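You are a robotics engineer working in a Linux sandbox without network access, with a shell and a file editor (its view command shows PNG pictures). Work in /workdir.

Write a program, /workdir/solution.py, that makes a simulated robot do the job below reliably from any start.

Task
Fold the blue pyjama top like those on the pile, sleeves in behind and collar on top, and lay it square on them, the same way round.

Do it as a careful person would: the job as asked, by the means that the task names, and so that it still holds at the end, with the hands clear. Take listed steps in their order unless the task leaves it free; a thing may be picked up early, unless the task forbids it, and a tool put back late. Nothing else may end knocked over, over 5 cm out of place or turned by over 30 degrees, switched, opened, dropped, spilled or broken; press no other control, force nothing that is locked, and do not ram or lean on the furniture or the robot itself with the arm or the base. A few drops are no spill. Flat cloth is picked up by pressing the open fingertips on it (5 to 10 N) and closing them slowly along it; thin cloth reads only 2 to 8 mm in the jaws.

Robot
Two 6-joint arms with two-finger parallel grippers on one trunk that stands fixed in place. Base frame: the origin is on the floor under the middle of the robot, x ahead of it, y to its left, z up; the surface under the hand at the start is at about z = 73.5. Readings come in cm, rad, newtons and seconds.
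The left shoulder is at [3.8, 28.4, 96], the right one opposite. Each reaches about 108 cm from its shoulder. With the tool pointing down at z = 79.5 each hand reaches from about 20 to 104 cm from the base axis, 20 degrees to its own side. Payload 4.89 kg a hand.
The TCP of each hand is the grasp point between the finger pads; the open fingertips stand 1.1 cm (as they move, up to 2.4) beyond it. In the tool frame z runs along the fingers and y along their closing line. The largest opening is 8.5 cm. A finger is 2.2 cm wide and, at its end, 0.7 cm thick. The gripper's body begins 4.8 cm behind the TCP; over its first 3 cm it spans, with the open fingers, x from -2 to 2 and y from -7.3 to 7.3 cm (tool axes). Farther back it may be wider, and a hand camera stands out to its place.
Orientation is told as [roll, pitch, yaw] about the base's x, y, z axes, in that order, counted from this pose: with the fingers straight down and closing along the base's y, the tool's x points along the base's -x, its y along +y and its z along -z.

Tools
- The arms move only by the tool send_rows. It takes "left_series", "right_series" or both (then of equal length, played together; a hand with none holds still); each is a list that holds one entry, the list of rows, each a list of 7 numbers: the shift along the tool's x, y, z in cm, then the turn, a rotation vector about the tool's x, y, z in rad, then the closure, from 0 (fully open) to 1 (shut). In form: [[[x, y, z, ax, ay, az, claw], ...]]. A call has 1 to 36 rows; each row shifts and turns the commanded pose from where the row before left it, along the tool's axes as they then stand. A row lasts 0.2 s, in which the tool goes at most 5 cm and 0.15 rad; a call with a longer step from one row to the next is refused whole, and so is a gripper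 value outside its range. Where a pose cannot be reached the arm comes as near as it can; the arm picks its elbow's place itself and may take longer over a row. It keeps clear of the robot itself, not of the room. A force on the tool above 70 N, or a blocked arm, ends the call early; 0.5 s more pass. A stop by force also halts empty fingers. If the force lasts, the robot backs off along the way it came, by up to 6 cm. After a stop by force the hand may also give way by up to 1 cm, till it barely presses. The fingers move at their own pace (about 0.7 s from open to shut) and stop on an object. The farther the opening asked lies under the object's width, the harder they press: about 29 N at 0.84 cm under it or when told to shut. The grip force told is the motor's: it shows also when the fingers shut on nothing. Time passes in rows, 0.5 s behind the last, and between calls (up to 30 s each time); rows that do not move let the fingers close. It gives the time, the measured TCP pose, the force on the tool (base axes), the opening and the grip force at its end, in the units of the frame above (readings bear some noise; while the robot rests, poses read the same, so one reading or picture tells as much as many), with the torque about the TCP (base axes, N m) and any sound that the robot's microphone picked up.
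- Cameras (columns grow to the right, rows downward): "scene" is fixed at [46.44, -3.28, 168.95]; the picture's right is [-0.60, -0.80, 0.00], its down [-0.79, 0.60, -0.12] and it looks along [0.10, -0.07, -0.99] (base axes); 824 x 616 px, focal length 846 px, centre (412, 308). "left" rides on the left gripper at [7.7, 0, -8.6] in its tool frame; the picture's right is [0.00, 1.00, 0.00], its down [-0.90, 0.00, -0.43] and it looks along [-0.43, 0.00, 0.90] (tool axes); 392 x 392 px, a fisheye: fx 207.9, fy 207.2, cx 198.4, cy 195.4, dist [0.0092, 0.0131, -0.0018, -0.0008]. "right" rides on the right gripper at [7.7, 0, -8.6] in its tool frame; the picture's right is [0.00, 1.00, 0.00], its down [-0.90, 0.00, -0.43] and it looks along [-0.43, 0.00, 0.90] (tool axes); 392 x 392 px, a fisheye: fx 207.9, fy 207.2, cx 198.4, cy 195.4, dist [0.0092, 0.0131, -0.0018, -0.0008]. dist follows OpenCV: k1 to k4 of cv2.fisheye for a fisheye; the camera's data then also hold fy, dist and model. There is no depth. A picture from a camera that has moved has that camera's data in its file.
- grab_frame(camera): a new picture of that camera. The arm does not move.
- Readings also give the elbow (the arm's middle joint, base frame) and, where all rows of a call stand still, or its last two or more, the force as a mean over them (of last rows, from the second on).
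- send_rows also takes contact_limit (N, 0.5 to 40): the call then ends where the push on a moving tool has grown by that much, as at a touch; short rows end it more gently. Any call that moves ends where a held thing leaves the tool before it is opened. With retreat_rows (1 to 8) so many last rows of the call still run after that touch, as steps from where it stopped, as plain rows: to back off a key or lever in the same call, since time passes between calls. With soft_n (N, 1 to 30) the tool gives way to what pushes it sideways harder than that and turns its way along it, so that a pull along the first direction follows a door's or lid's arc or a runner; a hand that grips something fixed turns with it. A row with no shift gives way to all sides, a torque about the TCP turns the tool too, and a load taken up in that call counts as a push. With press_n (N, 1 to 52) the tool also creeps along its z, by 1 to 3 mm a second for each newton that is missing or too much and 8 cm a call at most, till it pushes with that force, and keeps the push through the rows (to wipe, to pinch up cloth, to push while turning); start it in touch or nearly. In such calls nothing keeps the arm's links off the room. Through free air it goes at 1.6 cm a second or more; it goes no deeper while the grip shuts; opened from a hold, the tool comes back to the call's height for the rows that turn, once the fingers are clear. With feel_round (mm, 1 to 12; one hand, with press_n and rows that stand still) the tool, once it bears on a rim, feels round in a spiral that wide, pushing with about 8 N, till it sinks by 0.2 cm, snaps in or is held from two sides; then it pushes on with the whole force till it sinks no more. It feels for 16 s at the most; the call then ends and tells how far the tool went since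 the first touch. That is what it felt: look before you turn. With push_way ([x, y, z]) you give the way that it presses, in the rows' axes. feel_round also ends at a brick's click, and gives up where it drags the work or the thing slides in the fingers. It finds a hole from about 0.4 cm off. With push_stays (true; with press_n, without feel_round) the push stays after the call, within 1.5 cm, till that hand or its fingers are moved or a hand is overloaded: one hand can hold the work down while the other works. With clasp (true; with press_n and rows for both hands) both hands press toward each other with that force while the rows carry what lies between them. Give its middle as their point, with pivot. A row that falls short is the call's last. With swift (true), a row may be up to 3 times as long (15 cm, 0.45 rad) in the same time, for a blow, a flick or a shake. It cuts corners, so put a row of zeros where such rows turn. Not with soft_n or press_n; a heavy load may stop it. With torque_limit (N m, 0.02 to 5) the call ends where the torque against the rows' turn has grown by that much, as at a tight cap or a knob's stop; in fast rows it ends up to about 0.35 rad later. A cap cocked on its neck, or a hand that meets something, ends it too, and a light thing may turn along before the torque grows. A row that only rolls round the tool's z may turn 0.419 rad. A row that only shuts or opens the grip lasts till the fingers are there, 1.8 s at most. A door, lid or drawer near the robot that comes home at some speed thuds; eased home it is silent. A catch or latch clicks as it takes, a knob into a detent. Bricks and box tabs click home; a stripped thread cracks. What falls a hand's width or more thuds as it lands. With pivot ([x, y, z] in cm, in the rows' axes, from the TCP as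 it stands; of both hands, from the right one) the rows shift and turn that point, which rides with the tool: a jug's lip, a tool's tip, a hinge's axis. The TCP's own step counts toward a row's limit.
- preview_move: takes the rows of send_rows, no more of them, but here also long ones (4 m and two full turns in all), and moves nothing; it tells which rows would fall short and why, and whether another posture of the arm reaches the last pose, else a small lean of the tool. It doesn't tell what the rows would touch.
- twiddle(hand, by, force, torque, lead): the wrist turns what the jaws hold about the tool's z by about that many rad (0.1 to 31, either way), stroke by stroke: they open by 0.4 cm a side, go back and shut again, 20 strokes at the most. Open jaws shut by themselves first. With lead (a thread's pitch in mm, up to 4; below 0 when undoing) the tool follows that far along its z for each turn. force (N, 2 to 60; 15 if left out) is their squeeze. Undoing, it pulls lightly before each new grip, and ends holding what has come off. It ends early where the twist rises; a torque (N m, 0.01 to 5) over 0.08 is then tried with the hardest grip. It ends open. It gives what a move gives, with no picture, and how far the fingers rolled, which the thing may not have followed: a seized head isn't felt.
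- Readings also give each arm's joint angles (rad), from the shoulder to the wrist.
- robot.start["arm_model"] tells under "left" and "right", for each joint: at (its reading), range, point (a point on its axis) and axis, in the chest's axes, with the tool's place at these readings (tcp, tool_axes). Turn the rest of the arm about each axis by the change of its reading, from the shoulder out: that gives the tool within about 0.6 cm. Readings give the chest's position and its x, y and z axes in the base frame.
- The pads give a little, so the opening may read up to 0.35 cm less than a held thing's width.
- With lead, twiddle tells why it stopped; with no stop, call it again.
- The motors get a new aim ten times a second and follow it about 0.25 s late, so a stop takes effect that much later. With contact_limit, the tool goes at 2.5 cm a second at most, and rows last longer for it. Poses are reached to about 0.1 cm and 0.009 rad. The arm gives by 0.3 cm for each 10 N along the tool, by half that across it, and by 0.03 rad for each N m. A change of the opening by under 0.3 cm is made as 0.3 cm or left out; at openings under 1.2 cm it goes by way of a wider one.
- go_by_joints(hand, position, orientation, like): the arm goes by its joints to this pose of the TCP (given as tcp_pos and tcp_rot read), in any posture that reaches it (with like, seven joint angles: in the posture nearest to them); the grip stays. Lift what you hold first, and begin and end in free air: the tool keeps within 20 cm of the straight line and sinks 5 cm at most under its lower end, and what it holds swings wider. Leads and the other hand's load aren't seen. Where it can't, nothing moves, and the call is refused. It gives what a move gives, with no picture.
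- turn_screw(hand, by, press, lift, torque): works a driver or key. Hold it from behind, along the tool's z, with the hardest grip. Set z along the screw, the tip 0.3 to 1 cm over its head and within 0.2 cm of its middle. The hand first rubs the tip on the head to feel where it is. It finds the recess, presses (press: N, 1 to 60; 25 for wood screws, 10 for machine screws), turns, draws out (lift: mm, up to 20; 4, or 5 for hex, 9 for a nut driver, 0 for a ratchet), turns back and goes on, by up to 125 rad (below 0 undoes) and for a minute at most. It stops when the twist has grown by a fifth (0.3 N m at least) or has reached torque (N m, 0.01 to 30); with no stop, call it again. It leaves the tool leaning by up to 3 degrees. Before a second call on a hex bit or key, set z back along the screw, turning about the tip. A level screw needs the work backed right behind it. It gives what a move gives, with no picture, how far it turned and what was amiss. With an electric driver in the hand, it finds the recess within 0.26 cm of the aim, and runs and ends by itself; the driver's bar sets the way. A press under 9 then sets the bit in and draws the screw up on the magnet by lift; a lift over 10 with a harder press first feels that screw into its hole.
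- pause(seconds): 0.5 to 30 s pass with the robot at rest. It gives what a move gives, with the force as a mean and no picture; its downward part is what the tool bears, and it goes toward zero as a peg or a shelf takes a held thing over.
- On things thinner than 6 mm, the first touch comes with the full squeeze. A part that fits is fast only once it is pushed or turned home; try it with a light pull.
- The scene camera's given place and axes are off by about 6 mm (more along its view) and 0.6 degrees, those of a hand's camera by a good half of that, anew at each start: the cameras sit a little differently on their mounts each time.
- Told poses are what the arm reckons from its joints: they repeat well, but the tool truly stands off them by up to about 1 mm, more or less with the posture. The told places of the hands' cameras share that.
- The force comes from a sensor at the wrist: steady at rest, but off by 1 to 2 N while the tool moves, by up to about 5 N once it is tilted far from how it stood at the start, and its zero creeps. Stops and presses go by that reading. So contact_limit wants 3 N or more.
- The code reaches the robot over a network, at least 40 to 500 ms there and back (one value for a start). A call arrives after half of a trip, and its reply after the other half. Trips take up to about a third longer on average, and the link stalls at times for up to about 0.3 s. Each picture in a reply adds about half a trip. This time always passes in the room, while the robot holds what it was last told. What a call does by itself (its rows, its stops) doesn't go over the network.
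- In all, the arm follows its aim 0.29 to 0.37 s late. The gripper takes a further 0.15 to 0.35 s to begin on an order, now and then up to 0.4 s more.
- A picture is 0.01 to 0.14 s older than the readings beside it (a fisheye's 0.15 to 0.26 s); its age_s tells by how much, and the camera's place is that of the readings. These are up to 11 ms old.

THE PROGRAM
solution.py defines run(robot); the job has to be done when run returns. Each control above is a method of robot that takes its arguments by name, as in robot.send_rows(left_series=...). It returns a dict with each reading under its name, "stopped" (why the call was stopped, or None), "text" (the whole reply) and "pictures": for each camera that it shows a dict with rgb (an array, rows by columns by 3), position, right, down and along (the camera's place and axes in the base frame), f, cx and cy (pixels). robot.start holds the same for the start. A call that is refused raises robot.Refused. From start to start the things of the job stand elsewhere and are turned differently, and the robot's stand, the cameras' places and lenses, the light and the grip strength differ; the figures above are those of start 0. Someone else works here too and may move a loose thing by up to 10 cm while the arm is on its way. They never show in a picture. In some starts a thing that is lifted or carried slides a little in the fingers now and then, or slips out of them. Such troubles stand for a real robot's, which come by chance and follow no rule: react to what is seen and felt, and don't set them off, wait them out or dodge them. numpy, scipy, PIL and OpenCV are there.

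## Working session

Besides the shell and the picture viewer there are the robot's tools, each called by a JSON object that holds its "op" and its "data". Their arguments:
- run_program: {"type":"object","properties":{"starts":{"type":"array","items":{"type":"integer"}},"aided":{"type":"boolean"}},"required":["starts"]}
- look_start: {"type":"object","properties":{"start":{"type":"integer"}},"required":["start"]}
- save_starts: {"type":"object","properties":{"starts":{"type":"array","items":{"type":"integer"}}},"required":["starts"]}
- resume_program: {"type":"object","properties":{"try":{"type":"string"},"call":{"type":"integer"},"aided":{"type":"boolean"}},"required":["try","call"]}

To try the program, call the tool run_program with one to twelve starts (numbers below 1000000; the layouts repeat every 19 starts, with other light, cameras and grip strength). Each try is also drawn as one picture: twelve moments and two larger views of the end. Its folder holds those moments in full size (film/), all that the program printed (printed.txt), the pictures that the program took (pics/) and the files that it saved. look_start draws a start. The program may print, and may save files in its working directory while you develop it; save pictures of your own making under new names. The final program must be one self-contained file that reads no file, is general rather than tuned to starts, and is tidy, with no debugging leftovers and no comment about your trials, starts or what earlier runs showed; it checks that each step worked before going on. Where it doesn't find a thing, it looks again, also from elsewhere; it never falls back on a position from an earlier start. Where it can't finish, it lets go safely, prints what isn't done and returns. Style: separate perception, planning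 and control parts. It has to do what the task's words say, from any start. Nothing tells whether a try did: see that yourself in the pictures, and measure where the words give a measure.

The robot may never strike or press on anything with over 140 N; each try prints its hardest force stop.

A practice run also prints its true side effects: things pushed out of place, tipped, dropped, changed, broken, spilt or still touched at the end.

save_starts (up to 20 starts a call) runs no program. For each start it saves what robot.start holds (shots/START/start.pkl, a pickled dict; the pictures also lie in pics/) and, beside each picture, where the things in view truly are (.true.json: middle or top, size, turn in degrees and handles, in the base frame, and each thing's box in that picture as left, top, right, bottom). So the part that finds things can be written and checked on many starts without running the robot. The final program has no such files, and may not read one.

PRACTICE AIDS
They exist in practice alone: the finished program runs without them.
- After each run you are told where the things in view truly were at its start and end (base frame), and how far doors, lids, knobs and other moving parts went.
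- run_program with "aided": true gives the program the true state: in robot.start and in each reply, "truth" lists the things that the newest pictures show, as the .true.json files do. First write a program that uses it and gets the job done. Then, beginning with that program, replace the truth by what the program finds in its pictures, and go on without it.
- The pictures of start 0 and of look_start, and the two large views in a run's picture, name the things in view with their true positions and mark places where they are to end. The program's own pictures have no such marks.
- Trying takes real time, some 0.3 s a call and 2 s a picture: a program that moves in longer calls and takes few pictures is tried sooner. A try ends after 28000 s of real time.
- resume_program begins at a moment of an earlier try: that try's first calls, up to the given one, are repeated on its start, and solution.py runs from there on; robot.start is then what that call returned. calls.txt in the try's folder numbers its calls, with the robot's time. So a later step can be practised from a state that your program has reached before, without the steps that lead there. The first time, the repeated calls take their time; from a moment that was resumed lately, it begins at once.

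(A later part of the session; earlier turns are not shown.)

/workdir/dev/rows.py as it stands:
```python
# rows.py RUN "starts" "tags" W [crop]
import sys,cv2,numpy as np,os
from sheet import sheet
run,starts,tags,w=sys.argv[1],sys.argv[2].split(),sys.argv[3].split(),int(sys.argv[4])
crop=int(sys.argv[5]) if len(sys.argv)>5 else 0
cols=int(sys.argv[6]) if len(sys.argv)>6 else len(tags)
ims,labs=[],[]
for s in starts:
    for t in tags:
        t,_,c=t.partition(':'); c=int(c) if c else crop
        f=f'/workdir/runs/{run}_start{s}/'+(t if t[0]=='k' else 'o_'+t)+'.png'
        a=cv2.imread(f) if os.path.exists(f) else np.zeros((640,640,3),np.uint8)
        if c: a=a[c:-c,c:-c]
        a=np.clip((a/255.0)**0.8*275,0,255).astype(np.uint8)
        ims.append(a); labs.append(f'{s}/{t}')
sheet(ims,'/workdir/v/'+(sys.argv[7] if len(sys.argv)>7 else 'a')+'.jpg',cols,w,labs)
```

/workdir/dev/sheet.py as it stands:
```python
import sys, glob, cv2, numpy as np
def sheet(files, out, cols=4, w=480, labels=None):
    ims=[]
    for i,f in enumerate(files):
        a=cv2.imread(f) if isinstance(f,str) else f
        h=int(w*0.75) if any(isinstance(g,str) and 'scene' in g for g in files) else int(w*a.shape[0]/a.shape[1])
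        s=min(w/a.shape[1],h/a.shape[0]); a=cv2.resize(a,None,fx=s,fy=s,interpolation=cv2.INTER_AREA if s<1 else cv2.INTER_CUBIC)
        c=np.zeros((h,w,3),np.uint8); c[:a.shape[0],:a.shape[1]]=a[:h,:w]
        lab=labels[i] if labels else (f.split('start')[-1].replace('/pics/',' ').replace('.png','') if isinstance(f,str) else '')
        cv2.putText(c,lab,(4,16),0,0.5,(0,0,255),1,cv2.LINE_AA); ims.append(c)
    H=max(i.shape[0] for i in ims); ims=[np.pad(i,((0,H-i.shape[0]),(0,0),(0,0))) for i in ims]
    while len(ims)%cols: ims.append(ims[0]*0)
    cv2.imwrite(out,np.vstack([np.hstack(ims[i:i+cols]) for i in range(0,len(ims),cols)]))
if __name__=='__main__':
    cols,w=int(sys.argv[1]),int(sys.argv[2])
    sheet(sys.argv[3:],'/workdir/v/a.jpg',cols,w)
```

{"op": "run_program", "data": {"starts": [13,2,5,11,0,1,6,7,15,18,4,10], "aided": true}}

```text
start 13: the program ran to its end; ended at 196 s after 85 calls; force stops 0; side effects: none; picture: runs/014_start13/film.png
truly, at the start (base frame, cm): blue pyjama top middle [51.6, -5.0, 77.0], its own corners (two of the hem, then the upper outer ends) [[53.4, -9.2, 73.8], [52.8, -5.1, 73.6], [57.2, 1.5, 73.6], [42.2, -9.7, 73.6]], the middle of its top edge [48.7, -0.3, 74.2], 20% lying open; cover of the grey paperback book middle [83.0, 47.0, 106.9], turned to -0.0 degrees (shut 0.0, open 180.0); front half of the grey paperback book middle [83.0, 47.0, 106.4], turned to -0.0 degrees (shut 0.0, open 180.0); grey paperback book middle [83.0, 47.0, 105.5], turned -84.0 degrees
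truly, at the end (base frame, cm): blue pyjama top middle [48.5, -65.6, 78.9], its own corners (two of the hem, then the upper outer ends) [[59.0, -62.8, 78.6], [58.1, -68.3, 78.8], [48.1, -63.8, 78.6], [51.6, -60.2, 78.6]], the middle of its top edge [58.8, -67.3, 79.5], 26% lying open; folded pyjama top middle [50.2, -65.4, 76.6], turned -94.0 degrees; folded pyjama top middle [50.2, -65.4, 74.5], turned -96.0 degrees
truly, parts that move: cover of the grey paperback book turns from 0 (shut) to 180 (open) degrees: -0 at the start, -0 to -0 on the way, -0 at the end; front half of the grey paperback book turns from 0 (shut) to 180 (open) degrees: -0 at the start, -0 to -0 on the way, -0 at the end

start 2: the program ran to its end; ended at 157 s after 60 calls; force stops 0; side effects: none; picture: runs/014_start2/film.png
truly, at the start (base frame, cm): blue pyjama top middle [49.9, -2.9, 77.0], its own corners (two of the hem, then the upper outer ends) [[51.0, -7.4, 73.8], [51.2, -3.2, 73.6], [56.5, 2.6, 73.6], [40.0, -6.2, 73.6]], the middle of its top edge [47.8, 2.2, 74.1], 21% lying open; front half of the grey paperback book middle [83.0, 47.0, 106.4], turned to -0.0 degrees (shut 0.0, open 180.0); cover of the grey paperback book middle [83.0, 47.0, 106.9], turned to -0.0 degrees (shut 0.0, open 180.0); grey paperback book middle [83.0, 47.0, 105.5], turned -84.0 degrees; laundry tub middle [83.7, 14.0, 75.7], turned -86.0 degrees; folded pyjama top middle [49.4, -60.1, 76.6], turned -67.0 degrees; folded pyjama top middle [49.1, -59.9, 74.5], turned -69.0 degrees
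truly, at the end (base frame, cm): blue pyjama top middle [52.6, -18.7, 74.2], its own corners (two of the hem, then the upper outer ends) [[33.2, -37.1, 74.3], [30.7, -7.8, 73.8], [64.2, 2.4, 74.3], [65.9, -34.9, 73.6]], the middle of its top edge [64.9, -13.0, 73.7], 81% lying open; folded pyjama top middle [49.1, -59.9, 74.5], turned -69.0 degrees; folded pyjama top middle [49.4, -60.1, 76.6], turned -67.0 degrees
truly, parts that move: front half of the grey paperback book turns from 0 (shut) to 180 (open) degrees: -0 at the start, -0 to -0 on the way, -0 at the end; cover of the grey paperback book turns from 0 (shut) to 180 (open) degrees: -0 at the start, -0 to -0 on the way, -0 at the end

start 5: the program ran to its end; ended at 207 s after 84 calls; force stops 0; side effects: none; picture: runs/014_start5/film.png
truly, at the start (base frame, cm): blue pyjama top middle [54.9, -13.7, 77.0], its own corners (two of the hem, then the upper outer ends) [[53.8, -18.2, 73.8], [55.9, -14.6, 73.6], [63.3, -11.9, 73.6], [44.6, -11.9, 73.6]], the middle of its top edge [55.4, -8.2, 74.2], 21% lying open; folded pyjama top middle [53.1, -62.0, 76.6], turned -87.0 degrees; folded pyjama top middle [53.0, -61.6, 74.5], turned -90.0 degrees; cover of the grey paperback book middle [88.0, 42.0, 106.9], turned to -0.0 degrees (shut 0.0, open 180.0); front half of the grey paperback book middle [88.0, 42.0, 106.4], turned to -0.0 degrees (shut 0.0, open 180.0); grey paperback book middle [88.0, 42.0, 105.5], turned -84.0 degrees
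truly, at the end (base frame, cm): blue pyjama top middle [50.6, -63.0, 78.8], its own corners (two of the hem, then the upper outer ends) [[59.8, -60.4, 78.1], [59.3, -65.3, 78.4], [50.8, -63.6, 79.0], [45.0, -54.1, 75.8]], the middle of its top edge [60.5, -63.3, 77.1], 26% lying open; folded pyjama top middle [46.9, -66.1, 76.6], turned -90.0 degrees; folded pyjama top middle [49.6, -64.1, 74.5], turned -93.0 degrees
truly, parts that move: cover of the grey paperback book turns from 0 (shut) to 180 (open) degrees: -0 at the start, -0 to -0 on the way, -0 at the end; front half of the grey paperback book turns from 0 (shut) to 180 (open) degrees: -0 at the start, -0 to -0 on the way, -0 at the end

start 11: the program ran to its end; ended at 163 s after 60 calls; force stops 0; side effects: none; picture: runs/014_start11/film.png
truly, at the start (base frame, cm): blue pyjama top middle [53.5, -12.6, 77.0], its own corners (two of the hem, then the upper outer ends) [[55.3, -16.9, 73.8], [54.8, -12.7, 73.6], [59.3, -6.2, 73.6], [44.1, -17.2, 73.6]], the middle of its top edge [50.8, -7.8, 74.1], 21% lying open; folded pyjama top middle [63.2, -69.3, 76.6], turned -89.0 degrees; folded pyjama top middle [63.1, -68.9, 74.5], turned -91.0 degrees; laundry tub middle [88.7, 9.0, 75.7], turned -86.0 degrees
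truly, at the end (base frame, cm): blue pyjama top middle [55.5, -19.1, 74.1], its own corners (two of the hem, then the upper outer ends) [[34.9, -35.8, 73.9], [34.8, -5.9, 73.6], [65.6, 2.2, 75.6], [68.4, -42.1, 74.1]], the middle of its top edge [71.1, -17.6, 74.8], 87% lying open

start 0: the program ran to its end; ended at 212 s after 93 calls; force stops 0; side effects: none; picture: runs/014_start0/film.png
truly, at the start (base frame, cm): blue pyjama top middle [66.6, -9.2, 77.0], its own corners (two of the hem, then the upper outer ends) [[67.8, -13.7, 73.8], [67.9, -9.5, 73.6], [73.1, -3.6, 73.6], [56.7, -12.7, 73.6]], the middle of its top edge [64.4, -4.1, 74.1], 21% lying open; folded pyjama top middle [72.1, -53.6, 76.6], turned -80.0 degrees; folded pyjama top middle [72.0, -52.6, 74.5], turned -82.0 degrees; grey paperback book middle [93.0, 47.0, 105.5], turned -84.0 degrees; front half of the grey paperback book middle [93.0, 47.0, 106.4], turned to -0.0 degrees (shut 0.0, open 180.0); cover of the grey paperback book middle [93.0, 47.0, 106.9], turned to -0.0 degrees (shut 0.0, open 180.0)
truly, at the end (base frame, cm): blue pyjama top middle [72.8, -58.0, 78.4], its own corners (two of the hem, then the upper outer ends) [[82.5, -57.0, 74.6], [78.5, -65.6, 75.1], [69.8, -57.3, 79.0], [76.1, -60.3, 78.9]], the middle of its top edge [81.0, -59.9, 74.5], 25% lying open; folded pyjama top middle [65.1, -57.4, 76.6], turned -111.0 degrees; folded pyjama top middle [68.5, -56.1, 74.5], turned -98.0 degrees
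truly, parts that move: front half of the grey paperback book turns from 0 (shut) to 180 (open) degrees: -0 at the start, -0 to -0 on the way, -0 at the end; cover of the grey paperback book turns from 0 (shut) to 180 (open) degrees: -0 at the start, -0 to -0 on the way, -0 at the end

start 1: the program ran to its end; ended at 187 s after 74 calls; force stops 0; side effects: none; picture: runs/014_start1/film.png
truly, at the start (base frame, cm): blue pyjama top middle [52.8, -21.9, 77.0], its own corners (two of the hem, then the upper outer ends) [[54.0, -26.3, 73.8], [54.1, -22.2, 73.6], [59.3, -16.3, 73.6], [42.9, -25.3, 73.6]], the middle of its top edge [50.6, -16.8, 74.2], 21% lying open; folded pyjama top middle [45.9, -68.9, 76.6], turned -99.0 degrees; folded pyjama top middle [45.7, -69.1, 74.5], turned -101.0 degrees; laundry tub middle [83.7, 4.0, 75.7], turned -86.0 degrees; cover of the grey paperback book middle [83.0, 37.0, 106.9], turned to -0.0 degrees (shut 0.0, open 180.0); front half of the grey paperback book middle [83.0, 37.0, 106.4], turned to -0.0 degrees (shut 0.0, open 180.0); grey paperback book middle [83.0, 37.0, 105.5], turned -84.0 degrees
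truly, at the end (base frame, cm): blue pyjama top middle [44.5, -22.1, 74.4], its own corners (two of the hem, then the upper outer ends) [[54.0, -43.2, 73.7], [36.8, -40.1, 73.9], [33.4, -20.1, 73.6], [60.1, -11.9, 73.6]], the middle of its top edge [41.0, -8.0, 75.5], 69% lying open; folded pyjama top middle [45.7, -69.1, 74.5], turned -101.0 degrees; folded pyjama top middle [45.9, -68.9, 76.6], turned -99.0 degrees
truly, parts that move: cover of the grey paperback book turns from 0 (shut) to 180 (open) degrees: -0 at the start, -0 to -0 on the way, -0 at the end; front half of the grey paperback book turns from 0 (shut) to 180 (open) degrees: -0 at the start, -0 to -0 on the way, -0 at the end

start 6: the program ran to its end; ended at 227 s after 86 calls; force stops 0; side effects: none; picture: runs/014_start6/film.png
truly, at the start (base frame, cm): blue pyjama top middle [39.0, -4.5, 77.0], its own corners (two of the hem, then the upper outer ends) [[39.7, -9.1, 73.8], [40.2, -5.0, 73.6], [46.0, 0.3, 73.6], [28.8, -6.9, 73.6]], the middle of its top edge [37.3, 0.7, 74.2], 21% lying open; laundry tub middle [73.7, 14.0, 75.7], turned -86.0 degrees; cover of the grey paperback book middle [73.0, 47.0, 106.9], turned to -0.0 degrees (shut 0.0, open 180.0); front half of the grey paperback book middle [73.0, 47.0, 106.4], turned to -0.0 degrees (shut 0.0, open 180.0); grey paperback book middle [73.0, 47.0, 105.5], turned -84.0 degrees; folded pyjama top middle [39.9, -67.0, 76.6], turned -88.0 degrees
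truly, at the end (base frame, cm): blue pyjama top middle [38.1, -68.3, 79.0], its own corners (two of the hem, then the upper outer ends) [[47.5, -67.2, 79.3], [46.7, -71.2, 78.7], [38.6, -70.4, 78.4], [33.4, -64.8, 78.7]], the middle of its top edge [49.2, -67.9, 78.9], 27% lying open; folded pyjama top middle [39.1, -67.4, 76.6], turned -89.0 degrees; folded pyjama top middle [39.3, -66.9, 74.5], turned -91.0 degrees; cover of the grey paperback book middle [73.0, 47.0, 106.9], turned to -0.0 degrees (shut 0.0, open 180.0); front half of the grey paperback book middle [73.0, 47.0, 106.4], turned to -0.0 degrees (shut 0.0, open 180.0); grey paperback book middle [73.0, 47.0, 105.5], turned -84.0 degrees
truly, parts that move: cover of the grey paperback book turns from 0 (shut) to 180 (open) degrees: -0 at the start, -0 to -0 on the way, -0 at the end; front half of the grey paperback book turns from 0 (shut) to 180 (open) degrees: -0 at the start, -0 to -0 on the way, -0 at the end

start 7: the program ran to its end; ended at 207 s after 95 calls; force stops 0; side effects: none; picture: runs/014_start7/film.png
truly, at the start (base frame, cm): blue pyjama top middle [56.4, -27.3, 77.0], its own corners (two of the hem, then the upper outer ends) [[56.7, -31.9, 73.8], [57.6, -27.8, 73.6], [63.7, -22.9, 73.6], [46.0, -28.9, 73.6]], the middle of its top edge [55.1, -21.9, 74.1], 21% lying open; folded pyjama top middle [53.9, -78.8, 76.6], turned -84.0 degrees; folded pyjama top middle [53.9, -78.1, 74.5], turned -87.0 degrees; cover of the grey paperback book middle [83.0, 27.0, 106.9], turned to -0.0 degrees (shut 0.0, open 180.0); front half of the grey paperback book middle [83.0, 27.0, 106.4], turned to -0.0 degrees (shut 0.0, open 180.0); grey paperback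 book middle [83.0, 27.0, 105.5], turned -84.0 degrees; laundry tub middle [83.7, -6.0, 75.7], turned -86.0 degrees
truly, at the end (base frame, cm): blue pyjama top middle [53.1, -81.5, 78.9], its own corners (two of the hem, then the upper outer ends) [[58.2, -76.2, 78.6], [55.5, -87.9, 78.6], [52.7, -86.1, 79.2], [50.9, -76.9, 78.6]], the middle of its top edge [61.9, -83.0, 76.0], 23% lying open; folded pyjama top middle [46.3, -81.2, 76.6], turned -107.0 degrees; folded pyjama top middle [49.6, -81.0, 74.5], turned -100.0 degrees
truly, parts that move: cover of the grey paperback book turns from 0 (shut) to 180 (open) degrees: -0 at the start, -0 to -0 on the way, -0 at the end; front half of the grey paperback book turns from 0 (shut) to 180 (open) degrees: -0 at the start, -0 to -0 on the way, -0 at the end

start 15: the program ran to its end; ended at 205 s after 93 calls; force stops 0; side effects: none; picture: runs/014_start15/film.png
truly, at the start (base frame, cm): blue pyjama top middle [64.7, -24.5, 77.0], its own corners (two of the hem, then the upper outer ends) [[66.6, -28.7, 73.8], [66.0, -24.6, 73.6], [70.0, -17.9, 73.6], [55.5, -29.7, 73.6]], the middle of its top edge [61.6, -19.9, 74.1], 20% lying open; folded pyjama top middle [65.5, -72.1, 76.6], turned -105.0 degrees; folded pyjama top middle [65.3, -71.9, 74.5], turned -107.0 degrees; grey paperback book middle [93.0, 27.0, 105.5], turned -84.0 degrees; front half of the grey paperback book middle [93.0, 27.0, 106.4], turned to -0.0 degrees (shut 0.0, open 180.0); cover of the grey paperback book middle [93.0, 27.0, 106.9], turned to -0.0 degrees (shut 0.0, open 180.0)
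truly, at the end (base frame, cm): blue pyjama top middle [63.3, -77.0, 78.4], its own corners (two of the hem, then the upper outer ends) [[72.0, -72.1, 78.7], [60.0, -84.9, 77.8], [69.2, -76.4, 78.7], [60.3, -82.0, 79.2]], the middle of its top edge [71.0, -82.0, 74.5], 24% lying open; folded pyjama top middle [59.3, -70.4, 76.6], turned -139.0 degrees; folded pyjama top middle [62.0, -70.9, 74.5], turned -124.0 degrees
truly, parts that move: front half of the grey paperback book turns from 0 (shut) to 180 (open) degrees: -0 at the start, -0 to -0 on the way, -0 at the end; cover of the grey paperback book turns from 0 (shut) to 180 (open) degrees: -0 at the start, -0 to -0 on the way, -0 at the end

start 18: the program ran to its end; ended at 50 s after 25 calls; force stops 0; side effects: none; picture: runs/014_start18/film.png
truly, at the start (base frame, cm): blue pyjama top middle [60.8, -43.0, 77.0], its own corners (two of the hem, then the upper outer ends) [[60.8, -47.6, 73.8], [62.0, -43.6, 73.6], [68.5, -39.3, 73.6], [50.4, -43.7, 73.6]], the middle of its top edge [60.0, -37.5, 74.1], 21% lying open; front half of the grey paperback book middle [93.0, 17.0, 106.4], turned to -0.0 degrees (shut 0.0, open 180.0); grey paperback book middle [93.0, 17.0, 105.5], turned -84.0 degrees; cover of the grey paperback book middle [93.0, 17.0, 106.9], turned to -0.0 degrees (shut 0.0, open 180.0)
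truly, at the end (base frame, cm): blue pyjama top middle [60.8, -43.0, 77.0], its own corners (two of the hem, then the upper outer ends) [[60.8, -47.6, 73.8], [62.0, -43.6, 73.6], [68.5, -39.3, 73.6], [50.4, -43.7, 73.6]], the middle of its top edge [60.0, -37.5, 74.1], 21% lying open
truly, parts that move: front half of the grey paperback book turns from 0 (shut) to 180 (open) degrees: -0 at the start, -0 to -0 on the way, -0 at the end; cover of the grey paperback book turns from 0 (shut) to 180 (open) degrees: -0 at the start, -0 to -0 on the way, -0 at the end

start 4: the program ran to its end; ended at 103 s after 42 calls; force stops 0; side effects: none; picture: runs/014_start4/film.png
truly, at the start (base frame, cm): blue pyjama top middle [45.9, -20.6, 77.0], its own corners (two of the hem, then the upper outer ends) [[47.4, -25.0, 73.8], [47.2, -20.9, 73.6], [52.1, -14.7, 73.6], [36.2, -24.5, 73.6]], the middle of its top edge [43.5, -15.7, 74.2], 21% lying open; folded pyjama top middle [46.7, -79.8, 76.6], turned -60.0 degrees; folded pyjama top middle [46.3, -79.9, 74.5], turned -62.0 degrees
truly, at the end (base frame, cm): blue pyjama top middle [47.4, -29.0, 74.0], its own corners (two of the hem, then the upper outer ends) [[30.2, -48.0, 74.9], [57.9, -50.2, 76.0], [69.1, -22.0, 74.6], [25.8, -14.5, 74.3]], the middle of its top edge [50.3, -10.0, 73.7], 90% lying open; cover of the grey paperback book middle [78.0, 32.0, 106.9], turned to -0.0 degrees (shut 0.0, open 180.0); front half of the grey paperback book middle [78.0, 32.0, 106.4], turned to -0.0 degrees (shut 0.0, open 180.0); grey paperback book middle [78.0, 32.0, 105.5], turned -84.0 degrees
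truly, parts that move: cover of the grey paperback book turns from 0 (shut) to 180 (open) degrees: -0 at the start, -0 to -0 on the way, -0 at the end; front half of the grey paperback book turns from 0 (shut) to 180 (open) degrees: -0 at the start, -0 to -0 on the way, -0 at the end

start 10: the program ran to its end; ended at 170 s after 68 calls; force stops 0; side effects: none; picture: runs/014_start10/film.png
truly, at the start (base frame, cm): blue pyjama top middle [39.3, -14.1, 77.0], its own corners (two of the hem, then the upper outer ends) [[38.5, -18.7, 73.8], [40.4, -15.0, 73.6], [47.6, -11.9, 73.6], [28.9, -13.0, 73.6]], the middle of its top edge [39.5, -8.6, 74.2], 20% lying open; laundry tub middle [73.7, 14.0, 75.7], turned -86.0 degrees; folded pyjama top middle [41.4, -53.8, 76.6], turned -117.0 degrees; grey paperback book middle [73.0, 47.0, 105.5], turned -84.0 degrees; front half of the grey paperback book middle [73.0, 47.0, 106.4], turned to -0.0 degrees (shut 0.0, open 180.0); folded pyjama top middle [41.2, -53.0, 74.5], turned -119.0 degrees
truly, at the end (base frame, cm): blue pyjama top middle [40.6, -16.4, 74.0], its own corners (two of the hem, then the upper outer ends) [[20.3, -33.0, 73.7], [21.7, -5.0, 74.5], [49.8, 2.0, 74.4], [50.6, -33.3, 73.6]], the middle of its top edge [60.1, -15.0, 73.7], 90% lying open; folded pyjama top middle [41.2, -53.0, 74.5], turned -119.0 degrees; folded pyjama top middle [41.4, -53.8, 76.6], turned -117.0 degrees
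truly, parts that move: front half of the grey paperback book turns from 0 (shut) to 180 (open) degrees: -0 at the start, -0 to -0 on the way, -0 at the end; cover of the grey paperback book turns from 0 (shut) to 180 (open) degrees: -0 at the start, -0 to -0 on the way, -0 at the end
```

```bash
cd /workdir/dev; for s in 13 2 5 11 0 1 6 7 15 18 4 10; do echo "== $s"; grep -v "^  mv" ../runs/014_start$s/log.txt | grep -v "^ \|^VIEW\|^PLAN twists 1 cost 0" | cut -c1-150; grep SHORT ../runs/014_start$s/log.txt | cut -c1-400; done; python3 rows.py 014 "13 2 5 11 0 1" "2 3 4 5" 300 0 4 a;  python3 rows.py 014 "6 7 15 18 4 10" "2 3 4 5" 300 0 4 b
```

```text
== 13
PILE [ 50.16 -65.19] -4.0 21.2 x 17.4 top 78.3 [([50.5, -65.3, 76.6], -94.0), ([50.3, -65.3, 74.5], -96.0)]
SITE [ 31.6 -20. ] 0.09999999999999999 table [28.6 98.4 32.6] [array([[70.4, -3.2],
FLAT [ 41.12 -16.82] 0.07 L 28.7 w 31.8 flat 0.538 marks 2 [26.28 22.69] [ 27.28 -24.68]
FLAT [ 30.7  -19.14] 0.09 L 43.3 w 32.2 flat 0.940 marks 0 [33.49 22.6 ] [ 36.16 -18.62]
SIDE -1 [-8.4  -8.74 -8.93 -8.68 -8.61 -8.38 -7.99 -7.96 -7.92 -7.67]
SIDE 1 [9.06 9.17 9.1  9.02 8.94 8.86 8.58 8.3  8.02 7.54]
STRIP [ 30.17 -19.18] 0.06 L 43.8 w 17.6
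PILE [ 50.26 -65.19] -3.9 21.3 x 17.4 top 78.3 [([50.5, -65.3, 76.6], -94.0), ([50.3, -65.3, 74.5], -96.0)]
PACKET [ 51.31 -16.87] -3.02 L 20.4 w 17.8 marks [ 6.49 -0.36]
TOW cost 3.23 n 102
END [-11.46  -9.77] [9.67 9.08] marks [-2.99 -1.11] [{'own_corners': [[59.0, -62.8, 78.6], [58.1, -68.3, 78.8], [48.1, -63.8, 78.6], [51.6, -60.2, 78.
  mv t=149.5 w=965 n=17  | l [69.19 -9.75 84.26 -1.51 -0.01 -0.  ] g0.33 F[-0.5, -0.5, -0.4] | r [ 69.92 -23.88  84.35   1.63  -0.    -0.01] g0.0 F[0.1, 0.2, -0.4] SHORT ['stopped in row 4 (right hand): the held thing left the tool; the commanded pose is now the measured one']
== 2
PILE [ 48.95 -60.17] 22.9 21.4 x 17.4 top 77.5 [([49.4, -60.1, 76.6], -67.0), ([49.1, -59.9, 74.5], -69.0)]
SITE [ 31.6 -22. ] 0.09999999999999999 table [28.6 97.6 32.4] [array([[69.8, -3.4],
FLAT [ 51.46 -19.12] 0.43 L 25.9 w 36.9 flat 0.461 marks 0 [23.89 15.39] [ 14.31 -17.17]
FLAT [ 47.64 -40.29] 1.38 L 41.7 w 29.1 flat 0.851 marks 0 [29.16 23.57] [ 30.1  -18.41]
Not done: the top could not be spread flat.
  mv t=54.0 w=277 n=12  | l [ 35.78  -1.92 102.68  -1.11   0.01  -0.  ] g0.36 F[0.0, 0.1, -1.0] | r [ 37.41 -29.31 102.54   1.39   0.05   0.05] g0.0 F[0.1, 0.2, -0.4] SHORT ['stopped in row 9 (right hand): the held thing left the tool; the commanded pose is now the measured one']
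== 5
PILE [ 52.66 -62.11] 2.5 21.1 x 17.2 top 77.6 [([53.1, -62.0, 76.6], -87.0), ([53.0, -61.6, 74.5], -90.0)]
SITE [ 34.6 -20. ] 0.0 table [ 33.6 102.6  27.6] [array([[ 75. ,  -8. ],
FLAT [ 44.11 -16.6 ] -0.01 L 27.7 w 30.5 flat 0.502 marks 1 [26.67 19.9 ] [ 25.56 -23.52]
FLAT [ 34.   -19.05] 0.02 L 42.5 w 31.2 flat 0.932 marks 0 [32.   19.61] [ 34.25 -18.04]
SIDE -1 [-7.68 -8.   -8.31 -8.42 -8.33 -8.25 -7.96 -8.07 -8.18 -8.09]
SIDE 1 [8.02 8.34 8.46 8.39 8.51 8.64 8.56 8.48 8.61 8.13]
STRIP [ 33.   -19.56] 0.02 L 43.3 w 16.8
PILE [ 52.64 -62.11] 2.5 21.2 x 17.2 top 77.6 [([53.1, -62.0, 76.6], -87.0), ([53.0, -61.6, 74.5], -90.0)]
PACKET [ 53.62 -18.88] -3.08 L 21.4 w 18.5 marks [ 8.84 -1.61]
TOW cost 3.31 n 89
END [-16.27 -12.09] [8.71 8.22] marks [-4.8  -2.91] [{'own_corners': [[59.8, -60.4, 78.1], [59.3, -65.3, 78.4], [50.8, -63.6, 79.0], [45.0, -54.1, 75.
== 11
PILE [ 62.89 -69.25] 0.8 21.3 x 17.2 top 77.9 [([63.2, -69.3, 76.6], -89.0), ([63.1, -68.9, 74.5], -91.0)]
SITE [ 34.8 -20. ] 0.0 table [ 33.8 103.   27.2] [array([[ 75.4,  -8. ],
FLAT [ 44.59 -17.89] -0.02 L 28.5 w 31.0 flat 0.529 marks 2 [26.22 21.37] [ 26.66 -24.63]
FLAT [ 34.7  -19.57] 0.01 L 37.6 w 31.4 flat 0.783 marks 0 [31.   22.17] [ 33.81 -22.87]
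FLAT [ 34.8  -19.09] 0.00 L 37.8 w 31.4 flat 0.800 marks 0 [31.62 22.26] [ 32.78 -23.54]
Not done: the top could not be spread flat.
== 0
PILE [ 71.72 -53.53] 10.2 21.3 x 17.3 top 78.7 [([72.1, -53.6, 76.6], -80.0), ([72.0, -52.6, 74.5], -82.0)]
SITE [ 39.2 -14. ] 0.0 table [ 38.2 108.6  33.4] [array([[ 80.6,  -2.8],
FLAT [ 49.39 -11.41] 0.05 L 28.2 w 30.8 flat 0.527 marks 3 [26.75 20.61] [ 24.38 -23.73]
PLAN twists 1 cost 1.93
FLAT [ 61.63 -36.97] 1.56 L 43.2 w 30.7 flat 0.947 marks 6 [34.28 24.84] [ 32.23 -21.79]
PLAN twists 1 cost inf
PLAN twists 5 cost 2.48
FLAT [ 39.99 -14.73] 0.04 L 42.5 w 31.2 flat 0.926 marks 0 [33.33 20.72] [ 34.63 -18.97]
SIDE -1 [-8.19 -8.55 -8.7  -9.05 -9.   -8.75 -8.5  -8.45 -8.6  -8.15]
SIDE 1 [8.28 8.95 9.24 9.32 9.4  9.49 9.37 9.66 9.94 9.82]
STRIP [ 37.99 -15.15] 0.04 L 43.9 w 18.2
PILE [ 71.72 -53.53] 10.2 21.3 x 17.4 top 78.7 [([72.1, -53.6, 76.6], -80.0), ([72.0, -52.6, 74.5], -82.0)]
PACKET [ 60.25 -15.59] 3.11 L 22.0 w 19.2 marks [8.84 0.49]
TOW cost 4.39 n 83
END [-19.08 -14.62] [11.07  8.68] marks [-4.91 -2.65] [{'own_corners': [[82.5, -57.0, 74.6], [78.5, -65.6, 75.1], [69.8, -57.3, 79.0], [76.1, -60.3, 7
== 1
PILE [ 45.63 -68.71] -8.5 21.2 x 17.2 top 77.4 [([45.9, -68.9, 76.6], -99.0), ([45.7, -69.1, 74.5], -101.0)]
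SITE [ 29.2 -24. ] 0.0 table [29.2 97.8 22.2] [array([[ 70.2,  20. ],
PLAN twists 1 cost inf
PLAN twists 5 cost inf
PLAN twists 1 cost 1.33
PLAN twists 1 cost inf
PLAN twists 5 cost 1.17
FLAT [62.02  0.53] -1.75 L 43.5 w 17.8 flat 0.517 marks 0 [43.19 11.41] [ 29.64 -13.79]
Not done: the top could not be spread flat.
  mv t=53.7 w=268 n=12  | l [ 29.28  -6.62 111.45  -1.56   0.01  -0.  ] g0.32 F[0.4, 0.4, -0.6] | r [ 29.27 -41.52 111.54   1.57   0.25  -0.  ] g0.0 F[-0.2, 0.4, 0.4] SHORT ['stopped in row 12 (right hand): the held thing left the tool; the commanded pose is now the measured one']
== 6
PILE [ 39.66 -66.97] 1.4 21.3 x 17.3 top 77.6 [([39.9, -67.0, 76.6], -88.0), ([39.8, -66.6, 74.5], -91.0)]
SITE [ 23.2 -22. ] 0.0 table [19.2 87.8 27. ] [array([[60.4, -3.2],
PLAN twists 1 cost 1.52
FLAT [ 32.12 -18.99] -0.04 L 28.7 w 31.2 flat 0.538 marks 2 [25.77 20.51] [ 28.36 -24.22]
PLAN twists 1 cost 1.22
FLAT [ 22.99 -22.15] 0.03 L 42.7 w 31.5 flat 0.937 marks 0 [30.14 20.38] [ 34.31 -19.74]
SIDE -1 [-7.58 -7.58 -7.96 -7.98 -7.98 -7.98 -7.77 -7.77 -7.97 -7.97]
SIDE 1 [9.05 9.13 9.21 9.29 9.17 9.05 8.94 9.01 8.9  8.78]
STRIP [ 22.56 -22.26] 0.01 L 43.1 w 17.0
PLAN twists 1 cost 2.43
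PILE [ 39.61 -66.98] 1.6 21.1 x 17.3 top 77.6 [([39.9, -67.0, 76.6], -88.0), ([39.8, -66.6, 74.5], -91.0)]
PACKET [ 41.79 -22.76] 3.14 L 21.8 w 17.6 marks [9.19 1.09]
TOW cost 2.99 n 98
END [-11.85 -11.76] [10.3   8.06] marks [-2.61 -1.11] [{'own_corners': [[47.5, -67.2, 79.3], [46.7, -71.2, 78.7], [38.6, -70.4, 78.4], [33.4, -64.8, 7
  mv t=67.3 w=427 n=5  | l [58.82 -2.14 77.72  1.57  0.39 -0.24] g1.36 F[-8.3, 3.0, 26.9] | r [ 58.87 -42.22  76.82   1.57  -0.    -0.  ] g1.77 F[-0.2, 0.9, 0.2] SHORT []
  mv t=69.3 w=451 n=5  | l [60.38 -1.84 79.15  1.55  0.03 -0.76] g1.77 F[-0.8, -0.3, 2.6] | r [ 60.42 -42.18  80.26   1.57  -0.    -0.  ] g1.77 F[-0.1, 0.4, -0.2] SHORT []
  mv t=172.8 w=1143 n=17  | l [ 22.95 -14.39  80.01  -1.56  -0.65   0.37] g0.39 F[-3.2, -2.5, -2.3] | r [ 22.22 -28.08  77.71   1.58   0.     0.49] g0.21 F[1.6, 3.6, 0.2] SHORT ["left hand out of reach, approached as far as the arm can: row 17 (row 17: the arm would meet the robot's body; short by 3.1 cm and 0.0 rad)"]
  mv t=174.1 w=1160 n=1  | l [ 22.89 -14.35  80.    -1.56  -0.65   0.37] g0.39 F[-3.3, -2.5, -2.6] | r [ 22.26 -28.19  77.84   1.58   0.     0.5 ] g0.21 F[1.7, 4.0, 0.0] SHORT ["left hand out of reach, approached as far as the arm can: row 1 (row 1: the arm would meet the robot's body; short by 2.7 cm and 0.0 rad)"]
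  mv t=175.4 w=1177 n=1  | l [ 22.89 -14.35  80.    -1.56  -0.65   0.37] g0.39 F[-3.2, -2.8, -2.5] | r [ 22.27 -28.2   77.84   1.58   0.     0.5 ] g0.21 F[1.5, 4.2, 0.2] SHORT ["left hand out of reach, approached as far as the arm can: row 1 (row 1: the arm would meet the robot's body; short by 2.7 cm and 0.0 rad)"]
== 7
PILE [ 53.65 -78.8 ] 5.8 21.1 x 17.1 top 77.7 [([53.9, -78.8, 76.6], -84.0), ([53.9, -78.1, 74.5], -87.0)]
SITE [ 27. -18.] 0.0 table [29.  98.4 13. ] [array([[ 70.6, -22.8],
FLAT [ 38.06 -15.68] 0.03 L 26.6 w 30.0 flat 0.474 marks 1 [26.07 19.59] [ 23.31 -23.55]
FLAT [ 27.8  -16.17] -0.02 L 38.6 w 30.8 flat 0.817 marks 0 [31.33 18.65] [ 29.74 -22.18]
FLAT [ 27.55 -17.53] 0.01 L 39.4 w 31.0 flat 0.861 marks 0 [32.18 18.51] [ 32.13 -18.29]
SIDE -1 [-7.12 -6.69 -7.05 -7.01 -7.38 -7.54 -7.7  -8.07 -8.23 -5.39]
SIDE 1 [8.91 9.   9.07 8.96 8.84 8.52 8.4  8.07 7.75 5.23]
STRIP [ 27.4  -17.15] -0.02 L 39.3 w 16.0
PLAN twists 1 cost 1.71
PILE [ 53.67 -78.81] 5.7 21.1 x 17.1 top 77.7 [([53.9, -78.8, 76.6], -84.0), ([53.9, -78.1, 74.5], -87.0)]
PACKET [ 44.78 -17.48] 3.12 L 20.3 w 16.5 marks [ 6.95 -0.04]
TOW cost 3.99 n 99
END [-18.66 -12.38] [9.98 8.73] marks [-5.94 -2.5 ] [{'own_corners': [[58.2, -76.2, 78.6], [55.5, -87.9, 78.6], [52.7, -86.1, 79.2], [50.9, -76.9, 78.
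  mv t=165.3 w=1098 n=17  | l [ 25.35 -10.53  79.61  -1.59  -0.75  -0.  ] g0.32 F[-0.9, -0.9, -0.4] | r [ 25.77 -22.93  77.58   1.55   0.01   0.24] g0.24 F[0.5, 0.8, 1.6] SHORT ["left hand out of reach, approached as far as the arm can: row 17 (row 17: the arm would meet the robot's body; short by 2.6 cm and 0.0 rad)"]
  mv t=166.2 w=1108 n=1  | l [ 25.23 -10.57  79.5   -1.59  -0.75  -0.  ] g0.32 F[-0.7, -1.7, -0.9] | r [ 25.73 -23.14  77.84   1.55  -0.     0.25] g0.24 F[0.2, 0.6, 1.4] SHORT ["left hand out of reach, approached as far as the arm can: row 1 (row 1: the arm would meet the robot's body; short by 2.1 cm and 0.0 rad)"]
  mv t=167.2 w=1118 n=1  | l [ 25.23 -10.58  79.5   -1.59  -0.75  -0.  ] g0.32 F[-0.5, -2.0, -0.7] | r [ 25.64 -23.17  77.86   1.55  -0.     0.25] g0.24 F[0.8, 0.6, 1.3] SHORT ["left hand out of reach, approached as far as the arm can: row 1 (row 1: the arm would meet the robot's body; short by 2.1 cm and 0.0 rad)"]
== 15
PILE [ 65.16 -71.96] -14.5 21.6 x 17.4 top 78.1 [([65.5, -72.1, 76.6], -105.0), ([65.3, -71.9, 74.5], -107.0)]
SITE [ 36.2 -12. ] 0.0 table [ 39.2 109.   12.6] [array([[ 80.4, -23.2],
FLAT [47.59 -8.29] 0.07 L 27.9 w 30.9 flat 0.525 marks 3 [26.64 19.46] [ 23.43 -23.22]
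FLAT [56.94 10.85] -1.55 L 43.6 w 30.6 flat 0.926 marks 6 [34.86 22.02] [ 32.86 -21.55]
FLAT [ 37.6  -12.07] 0.01 L 40.9 w 31.4 flat 0.932 marks 0 [29.56 23.83] [ 29.83 -24.98]
SIDE -1 [-8.56 -7.99 -8.21 -8.24 -8.07 -7.89 -8.12 -8.15 -7.97 -7.2 ]
SIDE 1 [9.16 9.44 9.5  9.37 9.24 9.11 8.78 8.85 8.72 8.39]
STRIP [ 37.68 -11.82] -0.03 L 40.6 w 17.3
PILE [ 65.12 -71.95] -14.5 21.6 x 17.4 top 78.1 [([65.5, -72.1, 76.6], -105.0), ([65.3, -71.9, 74.5], -107.0)]
PACKET [ 56.12 -11.79] -3.12 L 22.0 w 17.8 marks [9.79 0.61]
TOW cost 21.18 n 108
END [-18.05 -15.  ] [11.57 11.49] marks [-4.22 -1.86] [{'own_corners': [[72.0, -72.1, 78.7], [60.0, -84.9, 77.8], [69.2, -76.4, 78.7], [60.3, -82.0, 7
== 18
Not done: the pile and the loose top were not both found.
== 4
PILE [ 46.45 -79.91] 30.1 21.3 x 17.3 top 78.1 [([46.7, -79.8, 76.6], -60.0), ([46.3, -79.9, 74.5], -62.0)]
SITE [ 23.8 -28. ] 0.0 table [23.8 93.6 17.8] [array([[ 65.2, -18.2],
PLAN twists 1 cost 1.04
FLAT [ 34.8  -26.46] 0.00 L 28.6 w 31.0 flat 0.547 marks 3 [25.84 20.81] [ 25.55 -25.19]
PLAN twists 1 cost 2.35
FLAT [ 44.92 -50.36] 1.44 L 41.7 w 30.9 flat 0.929 marks 6 [32.27 24.31] [ 31.82 -21.54]
PLAN twists 1 cost inf
PLAN twists 5 cost inf
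PLAN twists 1 cost inf
PLAN twists 5 cost inf
PLAN twists 1 cost inf
PLAN twists 5 cost inf
Not done: the arms cannot reach the cloth where they would have to.
== 10
PILE [ 41.04 -53.63] -26.5 21.0 x 17.0 top 77.4 [([41.4, -53.8, 76.6], -117.0), ([41.2, -53.0, 74.5], -119.0)]
SITE [ 20.4 -18. ] 0.0 table [19.4 87.4 33.4] [array([[60.2, 31.2],
PLAN twists 1 cost 1.51
FLAT [ 29.8 -14.6] 0.00 L 27.6 w 30.1 flat 0.497 marks 2 [26.41 19.38] [ 25.59 -23.22]
PLAN twists 1 cost 1.09
FLAT [ 20.99 -18.71] 0.04 L 38.6 w 30.0 flat 0.789 marks 0 [31.83 19.  ] [ 29.58 -20.74]
PLAN twists 1 cost 1.96
FLAT [ 21.44 -17.28] 0.13 L 40.1 w 30.9 flat 0.868 marks 0 [31.32 18.28] [ 29.23 -21.98]
PLAN twists 1 cost 1.81
Not done: the top could not be spread flat.
  mv t=91.6 w=698 n=29  | l [22.52 -4.73 77.02  1.57 -0.29 -0.  ] g0.26 F[0.1, -1.4, -1.1] | r [ 22.85 -30.23  76.68   1.57   0.25   0.43] g0.33 F[1.0, 3.1, 1.6] SHORT ["left hand out of reach, approached as far as the arm can: row 29 (row 29: the arm would meet the robot's body; short by 1.0 cm and 0.017 rad)"]
  mv t=92.7 w=711 n=1  | l [22.43 -4.72 77.03  1.57 -0.29 -0.  ] g0.26 F[0.6, -1.2, -1.1] | r [ 22.88 -30.27  76.77   1.57   0.26   0.43] g0.33 F[0.6, 3.3, 0.9] SHORT ["left hand out of reach, approached as far as the arm can: row 1 (row 1: the arm would meet the robot's body; short by 0.8 cm and 0.0 rad)"]
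  mv t=93.8 w=722 n=1  | l [22.42 -4.72 77.02  1.57 -0.29 -0.  ] g0.26 F[0.4, -1.2, -1.3] | r [ 22.8  -30.27  76.78   1.58   0.25   0.44] g0.33 F[0.5, 3.7, 1.3] SHORT ["left hand out of reach, approached as far as the arm can: row 1 (row 1: the arm would meet the robot's body; short by 0.9 cm and 0.017 rad)"]
  mv t=109.8 w=767 n=3  | l [23.04 -5.71 76.32 -1.65  0.02  0.3 ] g3.23 F[-0.1, -0.2, 1.3] | r [ 21.19 -29.8   77.84   1.49   0.05   0.6 ] g3.17 F[-0.3, 1.7, 1.5] SHORT ["right hand out of reach, approached as far as the arm can: row 3 (row 3: the arm would meet the robot's body; short by 1.6 cm and 0.0 rad)"]
  mv t=128.0 w=928 n=32  | l [22.44 -4.69 77.01 -1.57 -0.29 -0.01] g0.4 F[0.4, -0.5, -1.5] | r [ 22.9  -30.29  76.72   1.57   0.25   0.44] g0.17 F[0.1, 2.2, 1.2] SHORT ["left hand out of reach, approached as far as the arm can: row 32 (row 32: the arm would meet the robot's body; short by 1.0 cm and 0.017 rad)"]
  mv t=129.1 w=942 n=1  | l [22.45 -4.68 77.02 -1.57 -0.29 -0.01] g0.4 F[0.4, -0.4, -1.2] | r [ 22.89 -30.3   76.75   1.57   0.25   0.44] g0.17 F[0.6, 2.3, 1.1] SHORT ["left hand out of reach, approached as far as the arm can: row 1 (row 1: the arm would meet the robot's body; short by 0.9 cm and 0.017 rad)"]
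  mv t=130.2 w=953 n=1  | l [22.46 -4.69 77.01 -1.57 -0.29 -0.01] g0.4 F[0.5, -0.4, -0.9] | r [ 22.82 -30.19  76.85   1.57   0.25   0.42] g0.17 F[0.7, 2.4, 0.5] SHORT ["left hand out of reach, approached as far as the arm can: row 1 (row 1: the arm would meet the robot's body; short by 0.9 cm and 0.017 rad)"]
  mv t=161.1 w=1157 n=32  | l [22.48 -4.74 76.97 -1.57 -0.28 -0.  ] g0.43 F[0.5, -0.5, -1.1] | r [ 22.9  -30.27  76.64   1.57   0.25   0.44] g0.43 F[0.9, 1.0, 0.9] SHORT ["left hand out of reach, approached as far as the arm can: row 32 (row 32: the arm would meet the robot's body; short by 1.0 cm and 0.017 rad)"]
  mv t=162.2 w=1169 n=1  | l [22.5  -4.74 76.97 -1.57 -0.28 -0.01] g0.43 F[0.3, -0.4, -1.3] | r [ 22.89 -30.26  76.84   1.57   0.25   0.43] g0.43 F[0.5, 2.1, 0.5] SHORT ["left hand out of reach, approached as far as the arm can: row 1 (row 1: the arm would meet the robot's body; short by 0.9 cm and 0.017 rad)"]
  mv t=163.4 w=1179 n=1  | l [22.5  -4.74 76.97 -1.57 -0.28 -0.01] g0.43 F[0.9, -0.1, -1.2] | r [ 22.81 -30.22  76.83   1.57   0.25   0.43] g0.43 F[0.7, 1.7, 0.5] SHORT ["left hand out of reach, approached as far as the arm can: row 1 (row 1: the arm would meet the robot's body; short by 0.9 cm and 0.017 rad)"]
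```

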